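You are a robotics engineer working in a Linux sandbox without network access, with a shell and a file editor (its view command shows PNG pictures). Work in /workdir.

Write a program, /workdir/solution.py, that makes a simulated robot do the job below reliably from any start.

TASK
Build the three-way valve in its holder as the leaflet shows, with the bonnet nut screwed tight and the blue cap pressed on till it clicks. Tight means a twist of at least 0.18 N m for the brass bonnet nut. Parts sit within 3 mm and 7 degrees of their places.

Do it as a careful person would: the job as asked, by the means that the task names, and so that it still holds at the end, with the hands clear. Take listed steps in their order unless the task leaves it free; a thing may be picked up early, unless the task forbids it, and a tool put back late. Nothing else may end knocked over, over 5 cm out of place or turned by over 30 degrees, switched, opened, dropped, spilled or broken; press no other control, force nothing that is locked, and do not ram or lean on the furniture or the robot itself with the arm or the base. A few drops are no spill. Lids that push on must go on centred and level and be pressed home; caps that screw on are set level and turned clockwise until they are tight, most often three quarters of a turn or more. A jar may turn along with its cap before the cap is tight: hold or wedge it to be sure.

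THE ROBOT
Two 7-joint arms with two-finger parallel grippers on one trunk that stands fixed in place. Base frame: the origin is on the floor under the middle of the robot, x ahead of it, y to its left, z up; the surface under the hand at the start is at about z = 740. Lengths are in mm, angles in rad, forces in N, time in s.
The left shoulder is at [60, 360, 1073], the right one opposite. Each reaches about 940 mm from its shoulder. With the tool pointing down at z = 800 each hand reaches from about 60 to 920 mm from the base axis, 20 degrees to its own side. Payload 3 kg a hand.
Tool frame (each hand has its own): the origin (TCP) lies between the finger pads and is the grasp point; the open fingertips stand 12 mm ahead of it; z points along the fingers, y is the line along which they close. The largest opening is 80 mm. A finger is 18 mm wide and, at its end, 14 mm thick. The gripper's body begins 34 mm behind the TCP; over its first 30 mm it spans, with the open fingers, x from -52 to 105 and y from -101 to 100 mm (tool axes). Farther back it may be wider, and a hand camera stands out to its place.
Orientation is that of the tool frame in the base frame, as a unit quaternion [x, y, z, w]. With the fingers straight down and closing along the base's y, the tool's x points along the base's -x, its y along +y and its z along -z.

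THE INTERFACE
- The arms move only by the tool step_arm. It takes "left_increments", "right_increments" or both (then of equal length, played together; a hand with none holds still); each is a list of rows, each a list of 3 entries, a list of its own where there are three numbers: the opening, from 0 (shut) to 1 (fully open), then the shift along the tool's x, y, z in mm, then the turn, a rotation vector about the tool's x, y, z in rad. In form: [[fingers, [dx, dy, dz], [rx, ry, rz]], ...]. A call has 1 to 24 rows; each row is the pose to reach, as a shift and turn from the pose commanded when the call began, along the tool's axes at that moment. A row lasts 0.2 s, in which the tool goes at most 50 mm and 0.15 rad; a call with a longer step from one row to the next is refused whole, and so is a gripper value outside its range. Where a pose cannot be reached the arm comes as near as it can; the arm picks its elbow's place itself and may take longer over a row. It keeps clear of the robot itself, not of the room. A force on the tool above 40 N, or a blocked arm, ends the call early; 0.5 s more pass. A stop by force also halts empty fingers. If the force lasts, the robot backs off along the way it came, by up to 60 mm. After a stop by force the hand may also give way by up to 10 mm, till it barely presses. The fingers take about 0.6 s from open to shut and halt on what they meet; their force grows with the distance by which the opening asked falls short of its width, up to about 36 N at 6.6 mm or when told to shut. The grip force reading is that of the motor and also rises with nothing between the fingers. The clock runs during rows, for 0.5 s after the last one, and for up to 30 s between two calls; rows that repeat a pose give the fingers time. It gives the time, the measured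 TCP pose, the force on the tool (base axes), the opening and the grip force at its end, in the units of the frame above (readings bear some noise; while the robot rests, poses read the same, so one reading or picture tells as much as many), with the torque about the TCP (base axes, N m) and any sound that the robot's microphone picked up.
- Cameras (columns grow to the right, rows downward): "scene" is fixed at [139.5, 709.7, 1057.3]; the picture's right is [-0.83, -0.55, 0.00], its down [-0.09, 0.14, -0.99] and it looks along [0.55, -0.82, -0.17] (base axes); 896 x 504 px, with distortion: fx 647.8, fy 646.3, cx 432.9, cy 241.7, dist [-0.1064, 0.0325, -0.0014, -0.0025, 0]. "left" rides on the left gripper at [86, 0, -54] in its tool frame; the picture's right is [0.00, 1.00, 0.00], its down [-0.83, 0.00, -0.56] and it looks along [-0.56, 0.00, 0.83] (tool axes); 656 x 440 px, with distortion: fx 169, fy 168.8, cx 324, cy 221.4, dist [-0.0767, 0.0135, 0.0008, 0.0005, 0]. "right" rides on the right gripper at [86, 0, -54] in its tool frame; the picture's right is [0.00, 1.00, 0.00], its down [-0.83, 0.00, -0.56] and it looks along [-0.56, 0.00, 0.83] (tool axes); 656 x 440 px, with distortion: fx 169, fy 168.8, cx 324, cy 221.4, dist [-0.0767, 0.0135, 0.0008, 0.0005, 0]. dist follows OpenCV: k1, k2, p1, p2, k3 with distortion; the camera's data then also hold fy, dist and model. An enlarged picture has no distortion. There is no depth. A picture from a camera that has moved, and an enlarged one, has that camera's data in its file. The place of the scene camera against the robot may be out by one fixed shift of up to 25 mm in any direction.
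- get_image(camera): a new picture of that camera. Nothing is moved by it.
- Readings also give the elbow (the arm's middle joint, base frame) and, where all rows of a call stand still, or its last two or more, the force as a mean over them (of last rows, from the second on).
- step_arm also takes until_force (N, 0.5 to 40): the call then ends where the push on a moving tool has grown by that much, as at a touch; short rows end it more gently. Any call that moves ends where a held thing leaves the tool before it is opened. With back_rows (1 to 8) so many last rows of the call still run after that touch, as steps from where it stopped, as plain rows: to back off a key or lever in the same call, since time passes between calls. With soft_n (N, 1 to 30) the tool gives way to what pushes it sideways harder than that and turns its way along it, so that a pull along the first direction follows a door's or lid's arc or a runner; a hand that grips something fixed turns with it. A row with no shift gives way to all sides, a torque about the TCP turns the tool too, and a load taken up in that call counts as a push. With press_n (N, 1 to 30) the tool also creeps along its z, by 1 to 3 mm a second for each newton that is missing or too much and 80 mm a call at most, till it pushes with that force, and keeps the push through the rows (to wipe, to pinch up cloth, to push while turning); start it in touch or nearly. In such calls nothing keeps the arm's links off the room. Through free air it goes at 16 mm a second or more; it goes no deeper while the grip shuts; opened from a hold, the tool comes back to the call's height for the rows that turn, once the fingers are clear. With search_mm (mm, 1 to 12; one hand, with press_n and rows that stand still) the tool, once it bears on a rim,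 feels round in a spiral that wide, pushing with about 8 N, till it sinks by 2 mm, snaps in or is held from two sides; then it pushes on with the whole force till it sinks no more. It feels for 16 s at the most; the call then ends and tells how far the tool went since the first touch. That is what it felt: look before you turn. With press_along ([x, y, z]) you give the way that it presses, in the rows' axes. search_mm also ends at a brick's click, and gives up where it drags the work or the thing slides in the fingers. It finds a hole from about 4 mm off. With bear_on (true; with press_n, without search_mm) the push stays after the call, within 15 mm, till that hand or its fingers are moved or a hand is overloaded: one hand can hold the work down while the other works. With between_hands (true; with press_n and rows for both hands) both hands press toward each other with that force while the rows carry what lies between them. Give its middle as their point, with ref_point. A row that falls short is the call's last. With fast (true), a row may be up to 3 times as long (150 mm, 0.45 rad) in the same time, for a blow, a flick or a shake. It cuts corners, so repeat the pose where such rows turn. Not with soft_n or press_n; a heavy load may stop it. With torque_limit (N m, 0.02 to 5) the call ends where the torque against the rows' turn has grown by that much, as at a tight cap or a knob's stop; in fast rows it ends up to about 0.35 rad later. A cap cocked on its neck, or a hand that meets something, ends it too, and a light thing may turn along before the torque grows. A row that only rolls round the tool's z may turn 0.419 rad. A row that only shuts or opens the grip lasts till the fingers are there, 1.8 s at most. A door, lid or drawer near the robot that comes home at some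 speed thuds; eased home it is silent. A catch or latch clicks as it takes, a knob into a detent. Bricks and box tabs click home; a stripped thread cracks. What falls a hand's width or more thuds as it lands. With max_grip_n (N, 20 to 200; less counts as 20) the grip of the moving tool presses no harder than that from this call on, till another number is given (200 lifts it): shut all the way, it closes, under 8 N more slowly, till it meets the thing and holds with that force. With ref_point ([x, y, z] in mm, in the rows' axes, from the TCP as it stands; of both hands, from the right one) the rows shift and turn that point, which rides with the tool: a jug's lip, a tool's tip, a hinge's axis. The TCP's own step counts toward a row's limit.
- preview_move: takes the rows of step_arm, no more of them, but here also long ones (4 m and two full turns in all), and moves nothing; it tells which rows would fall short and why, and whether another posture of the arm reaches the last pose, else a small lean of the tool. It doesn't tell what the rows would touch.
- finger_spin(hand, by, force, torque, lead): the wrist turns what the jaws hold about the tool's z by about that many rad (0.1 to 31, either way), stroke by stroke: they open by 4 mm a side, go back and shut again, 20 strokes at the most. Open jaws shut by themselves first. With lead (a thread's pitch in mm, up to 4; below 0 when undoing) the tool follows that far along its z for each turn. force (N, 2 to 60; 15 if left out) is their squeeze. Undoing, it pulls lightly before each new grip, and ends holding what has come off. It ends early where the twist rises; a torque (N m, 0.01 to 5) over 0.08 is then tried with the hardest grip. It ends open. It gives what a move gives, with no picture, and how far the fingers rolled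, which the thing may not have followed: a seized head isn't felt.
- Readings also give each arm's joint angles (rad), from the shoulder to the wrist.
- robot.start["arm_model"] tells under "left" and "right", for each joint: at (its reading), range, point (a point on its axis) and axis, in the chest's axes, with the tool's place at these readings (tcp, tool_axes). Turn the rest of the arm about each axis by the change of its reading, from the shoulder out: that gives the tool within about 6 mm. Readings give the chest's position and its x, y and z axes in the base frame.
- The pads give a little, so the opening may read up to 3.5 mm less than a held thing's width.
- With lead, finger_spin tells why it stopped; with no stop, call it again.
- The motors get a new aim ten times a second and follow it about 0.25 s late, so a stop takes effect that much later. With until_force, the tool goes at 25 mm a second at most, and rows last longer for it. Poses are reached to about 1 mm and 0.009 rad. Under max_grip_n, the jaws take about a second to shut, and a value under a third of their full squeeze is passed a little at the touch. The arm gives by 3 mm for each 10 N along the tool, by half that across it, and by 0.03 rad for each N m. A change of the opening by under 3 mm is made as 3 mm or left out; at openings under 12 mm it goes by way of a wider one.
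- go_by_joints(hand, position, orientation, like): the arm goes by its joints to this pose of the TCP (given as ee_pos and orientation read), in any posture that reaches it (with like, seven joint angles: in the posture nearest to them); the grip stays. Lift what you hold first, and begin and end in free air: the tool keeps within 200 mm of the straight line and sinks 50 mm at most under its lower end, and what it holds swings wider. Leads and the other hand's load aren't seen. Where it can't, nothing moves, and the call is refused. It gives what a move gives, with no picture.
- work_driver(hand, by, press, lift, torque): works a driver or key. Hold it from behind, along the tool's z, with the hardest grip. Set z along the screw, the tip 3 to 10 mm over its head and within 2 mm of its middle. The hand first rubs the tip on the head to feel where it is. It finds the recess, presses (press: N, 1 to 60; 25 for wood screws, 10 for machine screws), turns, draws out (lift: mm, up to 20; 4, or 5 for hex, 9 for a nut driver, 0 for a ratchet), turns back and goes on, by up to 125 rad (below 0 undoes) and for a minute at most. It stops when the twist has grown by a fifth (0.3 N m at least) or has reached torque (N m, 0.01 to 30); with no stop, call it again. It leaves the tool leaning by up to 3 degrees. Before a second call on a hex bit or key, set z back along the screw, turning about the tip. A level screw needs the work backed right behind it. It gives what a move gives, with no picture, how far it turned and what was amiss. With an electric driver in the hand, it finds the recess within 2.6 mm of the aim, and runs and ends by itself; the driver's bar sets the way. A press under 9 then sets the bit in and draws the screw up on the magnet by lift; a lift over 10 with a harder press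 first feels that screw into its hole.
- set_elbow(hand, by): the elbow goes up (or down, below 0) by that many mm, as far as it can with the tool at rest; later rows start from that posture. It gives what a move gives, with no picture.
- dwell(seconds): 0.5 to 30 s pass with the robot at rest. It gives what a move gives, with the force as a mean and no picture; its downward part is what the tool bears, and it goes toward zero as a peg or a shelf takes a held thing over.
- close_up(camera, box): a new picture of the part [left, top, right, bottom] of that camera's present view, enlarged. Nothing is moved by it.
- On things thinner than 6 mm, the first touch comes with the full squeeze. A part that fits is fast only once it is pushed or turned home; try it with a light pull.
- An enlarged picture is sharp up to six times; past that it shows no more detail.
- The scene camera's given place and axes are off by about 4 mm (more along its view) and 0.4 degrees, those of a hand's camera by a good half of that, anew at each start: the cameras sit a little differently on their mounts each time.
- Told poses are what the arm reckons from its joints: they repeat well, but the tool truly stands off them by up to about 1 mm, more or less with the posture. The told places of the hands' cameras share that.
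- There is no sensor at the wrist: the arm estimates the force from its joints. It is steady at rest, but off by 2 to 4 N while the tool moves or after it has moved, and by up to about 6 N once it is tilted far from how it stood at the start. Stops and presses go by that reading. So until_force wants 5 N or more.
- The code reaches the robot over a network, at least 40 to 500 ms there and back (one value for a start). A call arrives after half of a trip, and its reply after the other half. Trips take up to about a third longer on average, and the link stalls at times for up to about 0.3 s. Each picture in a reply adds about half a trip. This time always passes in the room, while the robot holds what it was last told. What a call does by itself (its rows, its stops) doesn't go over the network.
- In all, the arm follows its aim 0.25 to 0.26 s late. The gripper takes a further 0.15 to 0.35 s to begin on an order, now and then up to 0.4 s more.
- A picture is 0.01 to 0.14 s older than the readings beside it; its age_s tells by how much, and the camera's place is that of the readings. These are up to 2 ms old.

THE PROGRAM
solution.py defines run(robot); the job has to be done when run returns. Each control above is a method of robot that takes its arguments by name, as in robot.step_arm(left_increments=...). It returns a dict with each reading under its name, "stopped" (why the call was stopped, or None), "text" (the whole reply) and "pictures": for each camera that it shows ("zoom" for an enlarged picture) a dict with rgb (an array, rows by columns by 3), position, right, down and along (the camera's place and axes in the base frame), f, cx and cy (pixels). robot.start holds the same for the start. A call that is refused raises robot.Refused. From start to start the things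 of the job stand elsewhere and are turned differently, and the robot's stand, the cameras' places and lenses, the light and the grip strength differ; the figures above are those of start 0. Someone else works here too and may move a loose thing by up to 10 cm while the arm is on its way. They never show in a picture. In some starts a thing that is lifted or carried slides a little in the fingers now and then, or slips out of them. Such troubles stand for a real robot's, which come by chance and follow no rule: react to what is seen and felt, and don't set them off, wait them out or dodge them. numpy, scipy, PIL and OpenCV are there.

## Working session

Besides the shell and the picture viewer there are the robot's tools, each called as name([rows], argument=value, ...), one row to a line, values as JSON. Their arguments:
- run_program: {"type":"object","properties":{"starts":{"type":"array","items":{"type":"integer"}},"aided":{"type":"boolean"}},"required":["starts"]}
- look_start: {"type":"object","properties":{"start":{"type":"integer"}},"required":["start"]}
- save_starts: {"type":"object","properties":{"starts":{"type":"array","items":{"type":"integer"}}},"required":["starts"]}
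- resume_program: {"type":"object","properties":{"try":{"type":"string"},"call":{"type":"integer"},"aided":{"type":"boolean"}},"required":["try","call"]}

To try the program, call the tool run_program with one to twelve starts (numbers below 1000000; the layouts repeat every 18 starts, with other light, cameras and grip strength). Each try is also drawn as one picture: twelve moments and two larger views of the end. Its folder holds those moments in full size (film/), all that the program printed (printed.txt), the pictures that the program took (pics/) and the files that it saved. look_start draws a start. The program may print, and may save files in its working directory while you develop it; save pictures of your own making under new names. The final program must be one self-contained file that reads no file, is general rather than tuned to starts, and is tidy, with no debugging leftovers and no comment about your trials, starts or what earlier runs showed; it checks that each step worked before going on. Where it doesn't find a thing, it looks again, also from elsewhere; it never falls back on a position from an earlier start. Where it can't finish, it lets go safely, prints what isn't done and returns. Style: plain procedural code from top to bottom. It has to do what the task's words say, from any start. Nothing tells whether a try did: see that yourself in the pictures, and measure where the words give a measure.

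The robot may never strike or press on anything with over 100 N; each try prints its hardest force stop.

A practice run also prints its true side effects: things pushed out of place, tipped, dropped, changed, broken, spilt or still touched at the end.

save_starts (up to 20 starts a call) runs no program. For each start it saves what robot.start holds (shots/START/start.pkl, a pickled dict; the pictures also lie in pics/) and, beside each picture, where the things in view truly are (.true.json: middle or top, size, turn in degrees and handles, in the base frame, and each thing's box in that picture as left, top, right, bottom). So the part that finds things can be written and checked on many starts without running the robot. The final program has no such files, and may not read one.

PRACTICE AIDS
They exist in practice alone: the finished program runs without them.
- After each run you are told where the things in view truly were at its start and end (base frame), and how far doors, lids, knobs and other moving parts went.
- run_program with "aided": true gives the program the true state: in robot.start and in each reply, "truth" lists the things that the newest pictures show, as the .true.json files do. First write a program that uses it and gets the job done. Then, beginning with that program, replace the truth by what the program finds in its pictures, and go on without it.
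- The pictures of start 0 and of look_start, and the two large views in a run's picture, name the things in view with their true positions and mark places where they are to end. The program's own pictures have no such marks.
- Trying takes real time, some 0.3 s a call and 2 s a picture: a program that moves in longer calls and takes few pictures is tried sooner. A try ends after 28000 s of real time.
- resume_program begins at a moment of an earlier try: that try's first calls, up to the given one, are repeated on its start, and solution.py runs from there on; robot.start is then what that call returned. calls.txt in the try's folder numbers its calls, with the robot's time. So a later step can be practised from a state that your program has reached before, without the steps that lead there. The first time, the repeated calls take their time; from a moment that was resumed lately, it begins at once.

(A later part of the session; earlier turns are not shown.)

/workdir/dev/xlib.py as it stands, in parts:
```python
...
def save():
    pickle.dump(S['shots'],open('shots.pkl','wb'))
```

View /tmp/m144.png

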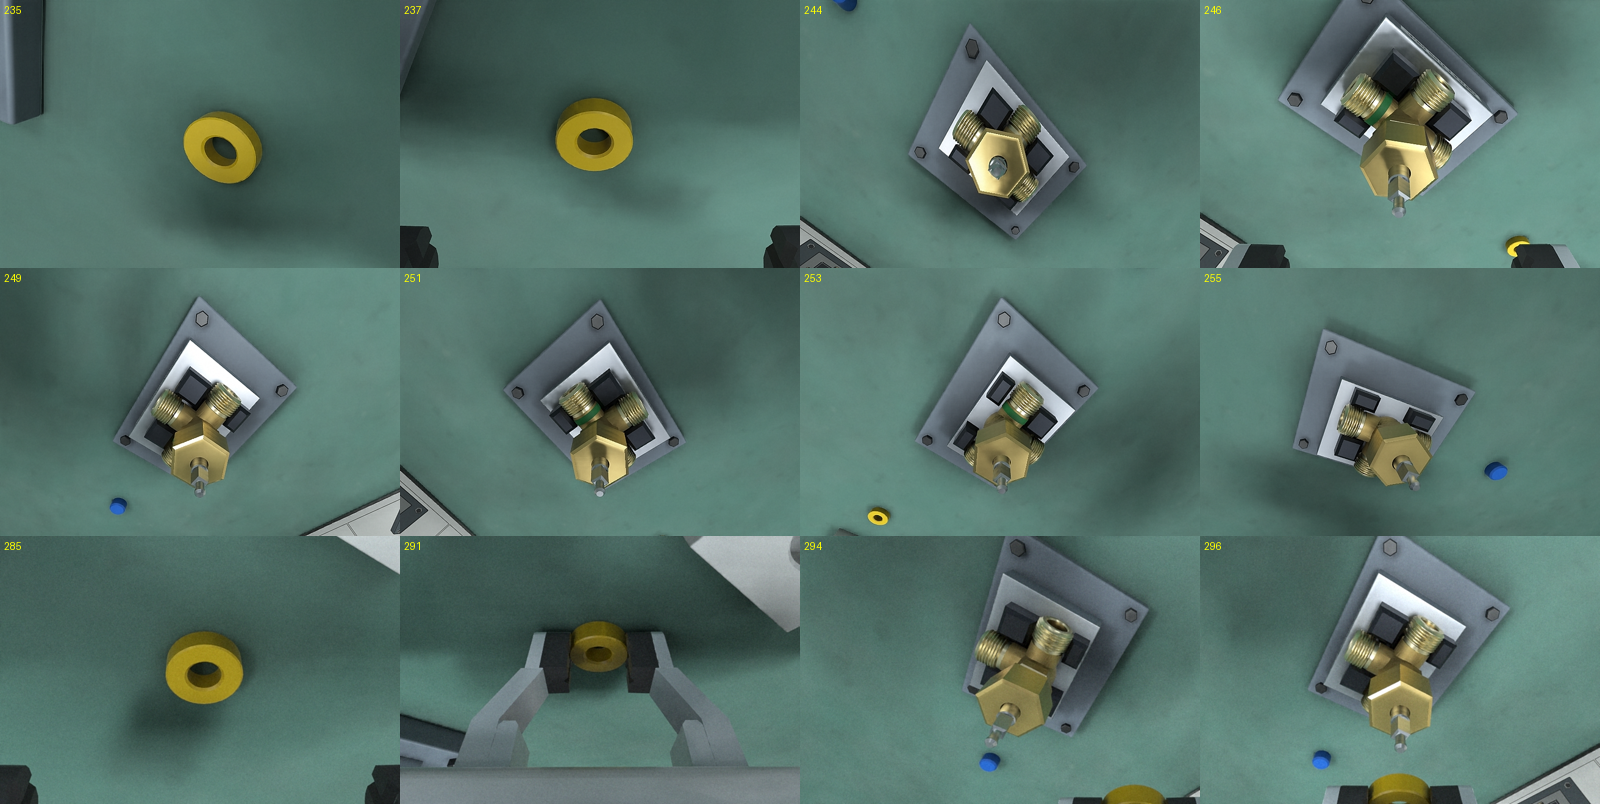

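run_program(starts=[154,155,156,157,158,159,160,161,162,163,164,165])

```text
start 154: the program ran to its end; ended at 571 s after 294 calls; force stops 0; side effects: none; picture: runs/054_start154/film.png
truly, at the start (base frame, mm): green-marked valve body middle [647.0, 150.0, 765.0], turned 138.0 degrees; steel valve stem middle [513.0, 141.0, 778.0], turned -40.0 degrees; white packing ring middle [523.0, -106.0, 744.0], turned 32.0 degrees; black steel gland middle [521.0, 244.0, 746.0], turned -53.0 degrees; yellow dust ring middle [651.0, -296.0, 744.0], turned 51.0 degrees; red wing handle middle [412.0, -161.0, 748.0], turned 93.0 degrees; brass bonnet nut middle [674.0, -135.0, 751.0], turned 1.0 degrees; blue stem cap middle [597.0, -327.0, 746.0], turned 63.0 degrees; plug stand middle [600.0, 300.0, 747.0], turned -90.0 degrees; leaflet middle [902.0, 60.0, 873.0], turned -100.0 degrees; parts bin middle [910.0, -460.0, 802.0], turned -90.0 degrees
truly, at the end (base frame, mm): green-marked valve body middle [538.0, 20.0, 795.0], turned -91.0 degrees; steel valve stem middle [549.0, 20.0, 824.0], turned -92.0 degrees; white packing ring middle [550.0, 19.0, 814.0], turned 20.0 degrees; black steel gland middle [549.0, 20.0, 824.0], turned -46.0 degrees; yellow dust ring middle [550.0, 20.0, 838.0], turned 40.0 degrees; red wing handle middle [549.0, 20.0, 850.0], turned 89.0 degrees; brass bonnet nut middle [550.0, 20.0, 823.0], turned -28.0 degrees; blue stem cap middle [549.0, 20.0, 861.0], turned 153.0 degrees; plug stand middle [600.0, 300.0, 747.0], turned -90.0 degrees
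Mishap: the dust ring has slipped out of the hand.
The valve is built.

start 155: the program ran to its end; ended at 573 s after 288 calls; force stops 0; side effects: none; picture: runs/054_start155/film.png
truly, at the start (base frame, mm): green-marked valve body middle [730.0, 168.0, 765.0], turned -22.0 degrees; steel valve stem middle [528.0, 138.0, 778.0], turned 20.0 degrees; white packing ring middle [424.0, 37.0, 744.0], turned 121.0 degrees; black steel gland middle [693.0, -35.0, 746.0], turned 146.0 degrees; yellow dust ring middle [744.0, 24.0, 744.0], turned 169.0 degrees; red wing handle middle [629.0, -183.0, 748.0], turned -64.0 degrees; brass bonnet nut middle [462.0, -313.0, 751.0], turned 124.0 degrees; blue stem cap middle [430.0, -93.0, 746.0], turned -163.0 degrees; plug stand middle [600.0, 250.0, 747.0], turned -90.0 degrees
truly, at the end (base frame, mm): green-marked valve body middle [538.0, -31.0, 795.0], turned -90.0 degrees; steel valve stem middle [550.0, -30.0, 824.0], turned -91.0 degrees; white packing ring middle [550.0, -30.0, 814.0], turned 129.0 degrees; black steel gland middle [550.0, -30.0, 824.0], turned 180.0 degrees; yellow dust ring middle [550.0, -30.0, 838.0], turned 168.0 degrees; red wing handle middle [550.0, -30.0, 850.0], turned 90.0 degrees; brass bonnet nut middle [550.0, -31.0, 823.0], turned 97.0 degrees; blue stem cap middle [550.0, -30.0, 861.0], turned -113.0 degrees; plug stand middle [600.0, 250.0, 747.0], turned -90.0 degrees
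Mishap: the gland can't be seen or got at where it was thought to be.
The valve is built.

start 156: the program ran to its end; ended at 785 s after 340 calls; force stops 0; side effects: none; picture: runs/054_start156/film.png
truly, at the start (base frame, mm): green-marked valve body middle [705.0, 232.0, 765.0], turned 136.0 degrees; steel valve stem middle [527.0, 188.0, 778.0], turned 166.0 degrees; white packing ring middle [642.0, -9.0, 744.0], turned -137.0 degrees; black steel gland middle [499.0, 119.0, 746.0], turned 139.0 degrees; yellow dust ring middle [606.0, -127.0, 744.0], turned -180.0 degrees; red wing handle middle [580.0, -223.0, 748.0], turned -68.0 degrees; brass bonnet nut middle [361.0, -98.0, 751.0], turned -177.0 degrees; blue stem cap middle [720.0, 103.0, 746.0], turned 96.0 degrees; plug stand middle [600.0, 300.0, 747.0], turned -90.0 degrees; leaflet middle [886.0, 34.0, 873.0], turned -96.0 degrees; parts bin middle [910.0, -460.0, 802.0], turned -90.0 degrees
truly, at the end (base frame, mm): green-marked valve body middle [538.0, 20.0, 795.0], turned -90.0 degrees; steel valve stem middle [550.0, 20.0, 824.0], turned -90.0 degrees; white packing ring middle [550.0, 20.0, 814.0], turned -128.0 degrees; black steel gland middle [550.0, 20.0, 824.0], turned 139.0 degrees; yellow dust ring middle [550.0, 20.0, 838.0], turned -169.0 degrees; red wing handle middle [550.0, 20.0, 850.0], turned 91.0 degrees; brass bonnet nut middle [550.0, 20.0, 823.0], turned 156.0 degrees; blue stem cap middle [550.0, 20.0, 861.0], turned 26.0 degrees; plug stand middle [600.0, 300.0, 747.0], turned -90.0 degrees
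Mishap: the body has slipped out of the hand.
The valve is built.

start 157: the program ran to its end; ended at 677 s after 335 calls; force stops 0; side effects: none; picture: runs/054_start157/film.png
truly, at the start (base frame, mm): green-marked valve body middle [746.0, 132.0, 765.0], turned 37.0 degrees; steel valve stem middle [477.0, 121.0, 778.0], turned -48.0 degrees; white packing ring middle [444.0, -52.0, 744.0], turned -101.0 degrees; black steel gland middle [478.0, 326.0, 746.0], turned 116.0 degrees; yellow dust ring middle [625.0, -297.0, 744.0], turned 126.0 degrees; red wing handle middle [465.0, -150.0, 748.0], turned 166.0 degrees; brass bonnet nut middle [749.0, 19.0, 751.0], turned 7.0 degrees; blue stem cap middle [743.0, -61.0, 746.0], turned 126.0 degrees; plug stand middle [650.0, 250.0, 747.0], turned -90.0 degrees
truly, at the end (base frame, mm): green-marked valve body middle [588.0, -31.0, 795.0], turned -91.0 degrees; steel valve stem middle [600.0, -31.0, 824.0], turned -91.0 degrees; white packing ring middle [600.0, -31.0, 814.0], turned -110.0 degrees; black steel gland middle [600.0, -31.0, 824.0], turned 106.0 degrees; yellow dust ring middle [600.0, -31.0, 838.0], turned 116.0 degrees; red wing handle middle [600.0, -31.0, 850.0], turned -91.0 degrees; brass bonnet nut middle [600.0, -31.0, 823.0], turned -28.0 degrees; blue stem cap middle [600.0, -31.0, 861.0], turned -164.0 degrees; plug stand middle [650.0, 250.0, 747.0], turned -90.0 degrees
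Mishap: the gland can't be seen or got at where it was thought to be.
Mishap: the handle has slipped out of the hand.
The valve is built.

start 158: the program ran to its end; ended at 613 s after 301 calls; force stops 0; side effects: none; picture: runs/054_start158/film.png
truly, at the start (base frame, mm): green-marked valve body middle [512.0, -55.0, 765.0], turned -46.0 degrees; steel valve stem middle [518.0, 38.0, 778.0], turned 96.0 degrees; white packing ring middle [752.0, -39.0, 744.0], turned 36.0 degrees; black steel gland middle [596.0, 102.0, 746.0], turned -114.0 degrees; yellow dust ring middle [860.0, -35.0, 744.0], turned -99.0 degrees; red wing handle middle [681.0, -182.0, 748.0], turned 15.0 degrees; brass bonnet nut middle [741.0, -119.0, 751.0], turned 152.0 degrees; blue stem cap middle [855.0, -130.0, 746.0], turned -176.0 degrees; plug stand middle [700.0, 250.0, 747.0], turned -90.0 degrees
truly, at the end (base frame, mm): green-marked valve body middle [638.0, -29.0, 795.0], turned -89.0 degrees; steel valve stem middle [650.0, -29.0, 824.0], turned -89.0 degrees; white packing ring middle [650.0, -29.0, 814.0], turned 37.0 degrees; black steel gland middle [650.0, -29.0, 824.0], turned -115.0 degrees; yellow dust ring middle [649.0, -29.0, 838.0], turned -135.0 degrees; red wing handle middle [649.0, -29.0, 850.0], turned 90.0 degrees; brass bonnet nut middle [650.0, -29.0, 823.0], turned 130.0 degrees; blue stem cap middle [650.0, -29.0, 861.0], turned -97.0 degrees; plug stand middle [700.0, 250.0, 747.0], turned -90.0 degrees
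The valve is built.

start 159: the program ran to its end; ended at 739 s after 325 calls; force stops 0; side effects: none; picture: runs/054_start159/film.png
truly, at the start (base frame, mm): green-marked valve body middle [672.0, 211.0, 765.0], turned -36.0 degrees; steel valve stem middle [601.0, 31.0, 778.0], turned 128.0 degrees; white packing ring middle [516.0, 255.0, 744.0], turned 119.0 degrees; black steel gland middle [631.0, -117.0, 746.0], turned 112.0 degrees; yellow dust ring middle [678.0, -238.0, 744.0], turned -148.0 degrees; red wing handle middle [784.0, -109.0, 748.0], turned -176.0 degrees; brass bonnet nut middle [790.0, 95.0, 751.0], turned 163.0 degrees; blue stem cap middle [723.0, -279.0, 746.0], turned 170.0 degrees; plug stand middle [750.0, 300.0, 747.0], turned -90.0 degrees
truly, at the end (base frame, mm): green-marked valve body middle [688.0, 19.0, 795.0], turned -91.0 degrees; steel valve stem middle [700.0, 19.0, 824.0], turned -92.0 degrees; white packing ring middle [700.0, 19.0, 814.0], turned 124.0 degrees; black steel gland middle [700.0, 19.0, 824.0], turned 120.0 degrees; yellow dust ring middle [700.0, 19.0, 838.0], turned -158.0 degrees; red wing handle middle [700.0, 19.0, 850.0], turned -91.0 degrees; brass bonnet nut middle [700.0, 19.0, 823.0], turned 125.0 degrees; blue stem cap middle [700.0, 19.0, 861.0], turned -109.0 degrees
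Mishap: the nut can't be seen or got at where it was thought to be.
The valve is built.

start 160: the program ran to its end; ended at 840 s after 355 calls; force stops 0; side effects: none; picture: runs/054_start160/film.png
truly, at the start (base frame, mm): green-marked valve body middle [751.0, -192.0, 765.0], turned 103.0 degrees; steel valve stem middle [634.0, 228.0, 778.0], turned 117.0 degrees; white packing ring middle [785.0, 49.0, 744.0], turned -151.0 degrees; black steel gland middle [553.0, -58.0, 746.0], turned -62.0 degrees; yellow dust ring middle [798.0, -385.0, 744.0], turned 18.0 degrees; red wing handle middle [872.0, -155.0, 748.0], turned 115.0 degrees; brass bonnet nut middle [630.0, -150.0, 751.0], turned 147.0 degrees; blue stem cap middle [743.0, 85.0, 746.0], turned 100.0 degrees; plug stand middle [750.0, 250.0, 747.0], turned -90.0 degrees
truly, at the end (base frame, mm): green-marked valve body middle [689.0, -31.0, 795.0], turned -90.0 degrees; steel valve stem middle [700.0, -31.0, 824.0], turned -89.0 degrees; white packing ring middle [700.0, -31.0, 814.0], turned -159.0 degrees; black steel gland middle [700.0, -31.0, 824.0], turned -51.0 degrees; yellow dust ring middle [700.0, -31.0, 838.0], turned 17.0 degrees; red wing handle middle [700.0, -31.0, 850.0], turned -90.0 degrees; brass bonnet nut middle [701.0, -31.0, 823.0], turned 64.0 degrees; blue stem cap middle [700.0, -31.0, 861.0], turned 90.0 degrees
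Mishap: the nut has slipped out of the hand.
The valve is built.

start 161: the program ran to its end; ended at 501 s after 249 calls; force stops 0; side effects: none; picture: runs/054_start161/film.png
truly, at the start (base frame, mm): green-marked valve body middle [736.0, -192.0, 765.0], turned 180.0 degrees; steel valve stem middle [750.0, -32.0, 778.0], turned 6.0 degrees; white packing ring middle [642.0, 165.0, 744.0], turned -142.0 degrees; black steel gland middle [633.0, 270.0, 746.0], turned 26.0 degrees; yellow dust ring middle [816.0, -137.0, 744.0], turned -37.0 degrees; red wing handle middle [837.0, -332.0, 748.0], turned 61.0 degrees; brass bonnet nut middle [697.0, 131.0, 751.0], turned 136.0 degrees; blue stem cap middle [696.0, -303.0, 746.0], turned -154.0 degrees; plug stand middle [700.0, 200.0, 747.0], turned -90.0 degrees
truly, at the end (base frame, mm): green-marked valve body middle [638.0, -81.0, 795.0], turned -91.0 degrees; steel valve stem middle [649.0, -81.0, 824.0], turned -90.0 degrees; white packing ring middle [649.0, -81.0, 814.0], turned -147.0 degrees; black steel gland middle [649.0, -81.0, 824.0], turned 34.0 degrees; yellow dust ring middle [650.0, -81.0, 838.0], turned -46.0 degrees; red wing handle middle [649.0, -81.0, 850.0], turned 90.0 degrees; brass bonnet nut middle [650.0, -81.0, 823.0], turned 123.0 degrees; blue stem cap middle [649.0, -81.0, 861.0], turned -74.0 degrees
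The valve is built.

start 162: the program ran to its end; ended at 586 s after 298 calls; force stops 0; side effects: none; picture: runs/054_start162/film.png
truly, at the start (base frame, mm): green-marked valve body middle [534.0, 86.0, 765.0], turned 141.0 degrees; steel valve stem middle [804.0, 126.0, 778.0], turned -88.0 degrees; white packing ring middle [766.0, 170.0, 744.0], turned 7.0 degrees; black steel gland middle [775.0, -259.0, 746.0], turned -145.0 degrees; yellow dust ring middle [680.0, 48.0, 744.0], turned -59.0 degrees; red wing handle middle [896.0, -324.0, 748.0], turned 165.0 degrees; brass bonnet nut middle [778.0, -149.0, 751.0], turned 55.0 degrees; blue stem cap middle [641.0, -229.0, 746.0], turned 50.0 degrees; plug stand middle [700.0, 200.0, 747.0], turned -90.0 degrees; leaflet middle [983.0, -55.0, 873.0], turned -103.0 degrees
truly, at the end (base frame, mm): green-marked valve body middle [638.0, -80.0, 795.0], turned -89.0 degrees; steel valve stem middle [650.0, -80.0, 824.0], turned -89.0 degrees; white packing ring middle [650.0, -80.0, 814.0], turned -3.0 degrees; black steel gland middle [650.0, -80.0, 824.0], turned -155.0 degrees; yellow dust ring middle [650.0, -79.0, 838.0], turned -67.0 degrees; red wing handle middle [650.0, -80.0, 850.0], turned -90.0 degrees; brass bonnet nut middle [650.0, -80.0, 823.0], turned 36.0 degrees; blue stem cap middle [650.0, -80.0, 861.0], turned 100.0 degrees
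Mishap: the stem can't be seen or got at where it was thought to be.
The valve is built.

start 163: the program ran to its end; ended at 640 s after 288 calls; force stops 0; side effects: none; picture: runs/054_start163/film.png
truly, at the start (base frame, mm): green-marked valve body middle [621.0, 152.0, 765.0], turned -5.0 degrees; steel valve stem middle [773.0, 116.0, 778.0], turned -98.0 degrees; white packing ring middle [519.0, 194.0, 744.0], turned -170.0 degrees; black steel gland middle [814.0, -18.0, 746.0], turned 107.0 degrees; yellow dust ring middle [630.0, -131.0, 744.0], turned -107.0 degrees; red wing handle middle [725.0, -264.0, 748.0], turned -78.0 degrees; brass bonnet nut middle [623.0, -57.0, 751.0], turned -157.0 degrees; blue stem cap middle [730.0, 143.0, 746.0], turned 143.0 degrees; plug stand middle [750.0, 300.0, 747.0], turned -90.0 degrees
truly, at the end (base frame, mm): green-marked valve body middle [689.0, 20.0, 795.0], turned -90.0 degrees; steel valve stem middle [701.0, 20.0, 824.0], turned -90.0 degrees; white packing ring middle [701.0, 20.0, 814.0], turned -179.0 degrees; black steel gland middle [701.0, 20.0, 824.0], turned 108.0 degrees; yellow dust ring middle [701.0, 20.0, 838.0], turned -95.0 degrees; red wing handle middle [701.0, 20.0, 850.0], turned 89.0 degrees; brass bonnet nut middle [701.0, 20.0, 823.0], turned -178.0 degrees; blue stem cap middle [701.0, 20.0, 861.0], turned 54.0 degrees
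The valve is built.

start 164: the program ran to its end; ended at 654 s after 295 calls; force stops 0; side effects: none; picture: runs/054_start164/film.png
truly, at the start (base frame, mm): green-marked valve body middle [447.0, 78.0, 765.0], turned -9.0 degrees; steel valve stem middle [656.0, 248.0, 778.0], turned -96.0 degrees; white packing ring middle [713.0, 95.0, 744.0], turned 50.0 degrees; black steel gland middle [744.0, 238.0, 746.0], turned 11.0 degrees; yellow dust ring middle [642.0, -104.0, 744.0], turned -165.0 degrees; red wing handle middle [521.0, -218.0, 748.0], turned -68.0 degrees; brass bonnet nut middle [329.0, -198.0, 751.0], turned -16.0 degrees; blue stem cap middle [405.0, -384.0, 746.0], turned -117.0 degrees; plug stand middle [600.0, 200.0, 747.0], turned -90.0 degrees; leaflet middle [924.0, -56.0, 873.0], turned -96.0 degrees
truly, at the end (base frame, mm): green-marked valve body middle [537.0, -80.0, 795.0], turned -90.0 degrees; steel valve stem middle [550.0, -80.0, 824.0], turned -91.0 degrees; white packing ring middle [550.0, -80.0, 814.0], turned 38.0 degrees; black steel gland middle [550.0, -80.0, 824.0], turned 19.0 degrees; yellow dust ring middle [549.0, -79.0, 838.0], turned -165.0 degrees; red wing handle middle [549.0, -80.0, 850.0], turned 90.0 degrees; brass bonnet nut middle [549.0, -80.0, 823.0], turned -54.0 degrees; blue stem cap middle [550.0, -80.0, 861.0], turned -26.0 degrees; plug stand middle [600.0, 200.0, 747.0], turned -90.0 degrees
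Mishap: the body has slipped out of the hand.
The valve is built.

start 165: the program ran to its end; ended at 842 s after 363 calls; force stops 0; side effects: none; picture: runs/054_start165/film.png
truly, at the start (base frame, mm): green-marked valve body middle [530.0, -2.0, 765.0], turned -105.0 degrees; steel valve stem middle [799.0, 53.0, 778.0], turned 4.0 degrees; white packing ring middle [774.0, -1.0, 744.0], turned 164.0 degrees; black steel gland middle [612.0, 2.0, 746.0], turned 172.0 degrees; yellow dust ring middle [597.0, -355.0, 744.0], turned -137.0 degrees; red wing handle middle [730.0, -62.0, 748.0], turned -16.0 degrees; brass bonnet nut middle [826.0, -74.0, 751.0], turned -110.0 degrees; blue stem cap middle [820.0, -226.0, 746.0], turned -53.0 degrees; plug stand middle [700.0, 150.0, 747.0], turned -90.0 degrees
truly, at the end (base frame, mm): green-marked valve body middle [638.0, -131.0, 795.0], turned -91.0 degrees; steel valve stem middle [650.0, -131.0, 824.0], turned -92.0 degrees; white packing ring middle [650.0, -131.0, 814.0], turned 172.0 degrees; black steel gland middle [650.0, -131.0, 824.0], turned 171.0 degrees; yellow dust ring middle [650.0, -131.0, 838.0], turned -136.0 degrees; red wing handle middle [650.0, -131.0, 850.0], turned -90.0 degrees; brass bonnet nut middle [650.0, -131.0, 823.0], turned -175.0 degrees; blue stem cap middle [650.0, -131.0, 861.0], turned 27.0 degrees
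Mishap: the fingers didn't close on the packing.
The valve is built.
```

```bash
cd /workdir && cmp solution.py runs/054_start165/solution.py && cmp solution.py runs/053_start142/solution.py && echo same; for p in "The valve is built" "slipped" "didn't close" "can't be seen"; do echo "$p: tries $(grep -l "$p" runs/05[34]_*/printed.txt | wc -l), events $(cat runs/05[34]_*/printed.txt | grep -c "$p")"; done; cat runs/05[34]_*/printed.txt | sed 's/the [a-z ]* \(has\|can\)/the X \1/' | sort | uniq -c; python3 - <<'EOF'
from PIL import Image, ImageDraw
import glob
W,H=328,220
ds=sorted(glob.glob('/workdir/runs/054_*'))
im=Image.new('RGB',(W*4,H*3))
for i,d in enumerate(ds):
    f=sorted(glob.glob(d+'/pics/*_zoom.png'))[-1]
    p=Image.open(f).convert('RGB').resize((W,H))
    ImageDraw.Draw(p).text((4,4),d[-3:],fill=(255,255,0))
    im.paste(p,((i%4)*W,(i//4)*H))
im.save('/tmp/ends.png')
EOF
```

```text
same
The valve is built: tries 24, events 24
slipped: tries 8, events 11
didn't close: tries 2, events 2
can't be seen: tries 8, events 9
      9 Mishap: the X can't be seen or got at where it was thought to be.
     11 Mishap: the X has slipped out of the hand.
      1 Mishap: the fingers didn't close on the dust ring.
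      1 Mishap: the fingers didn't close on the packing.
     24 The valve is built.
```

View /tmp/ends.png

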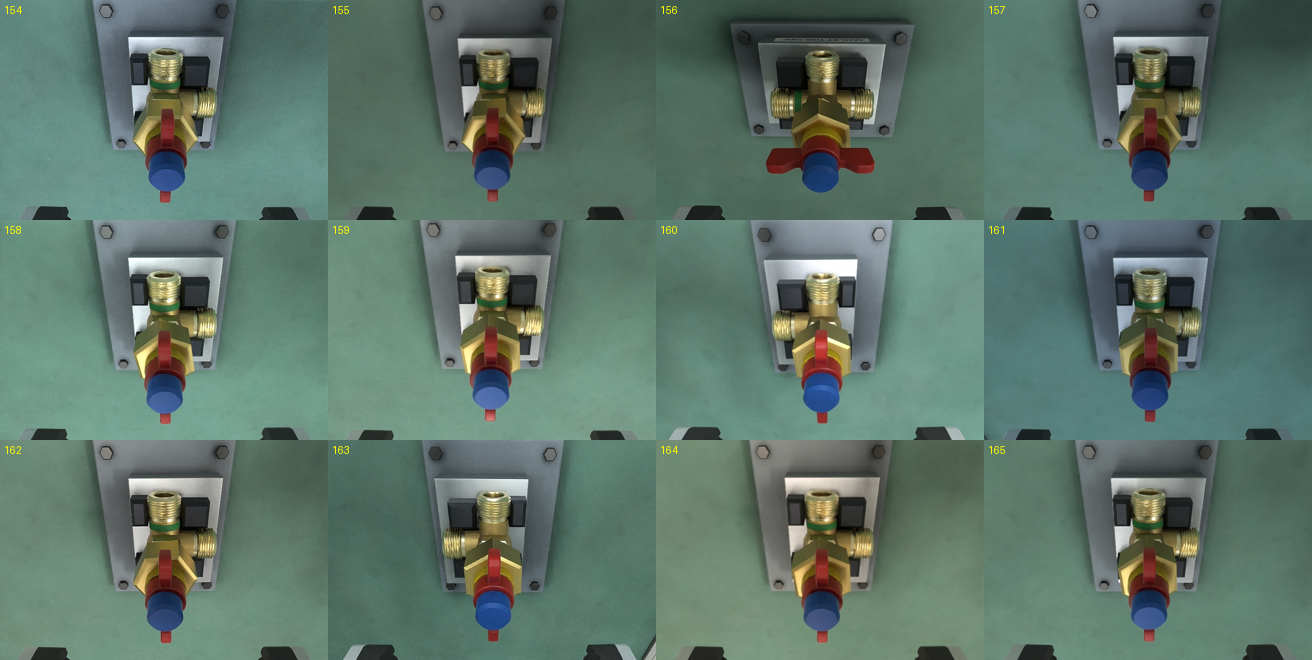

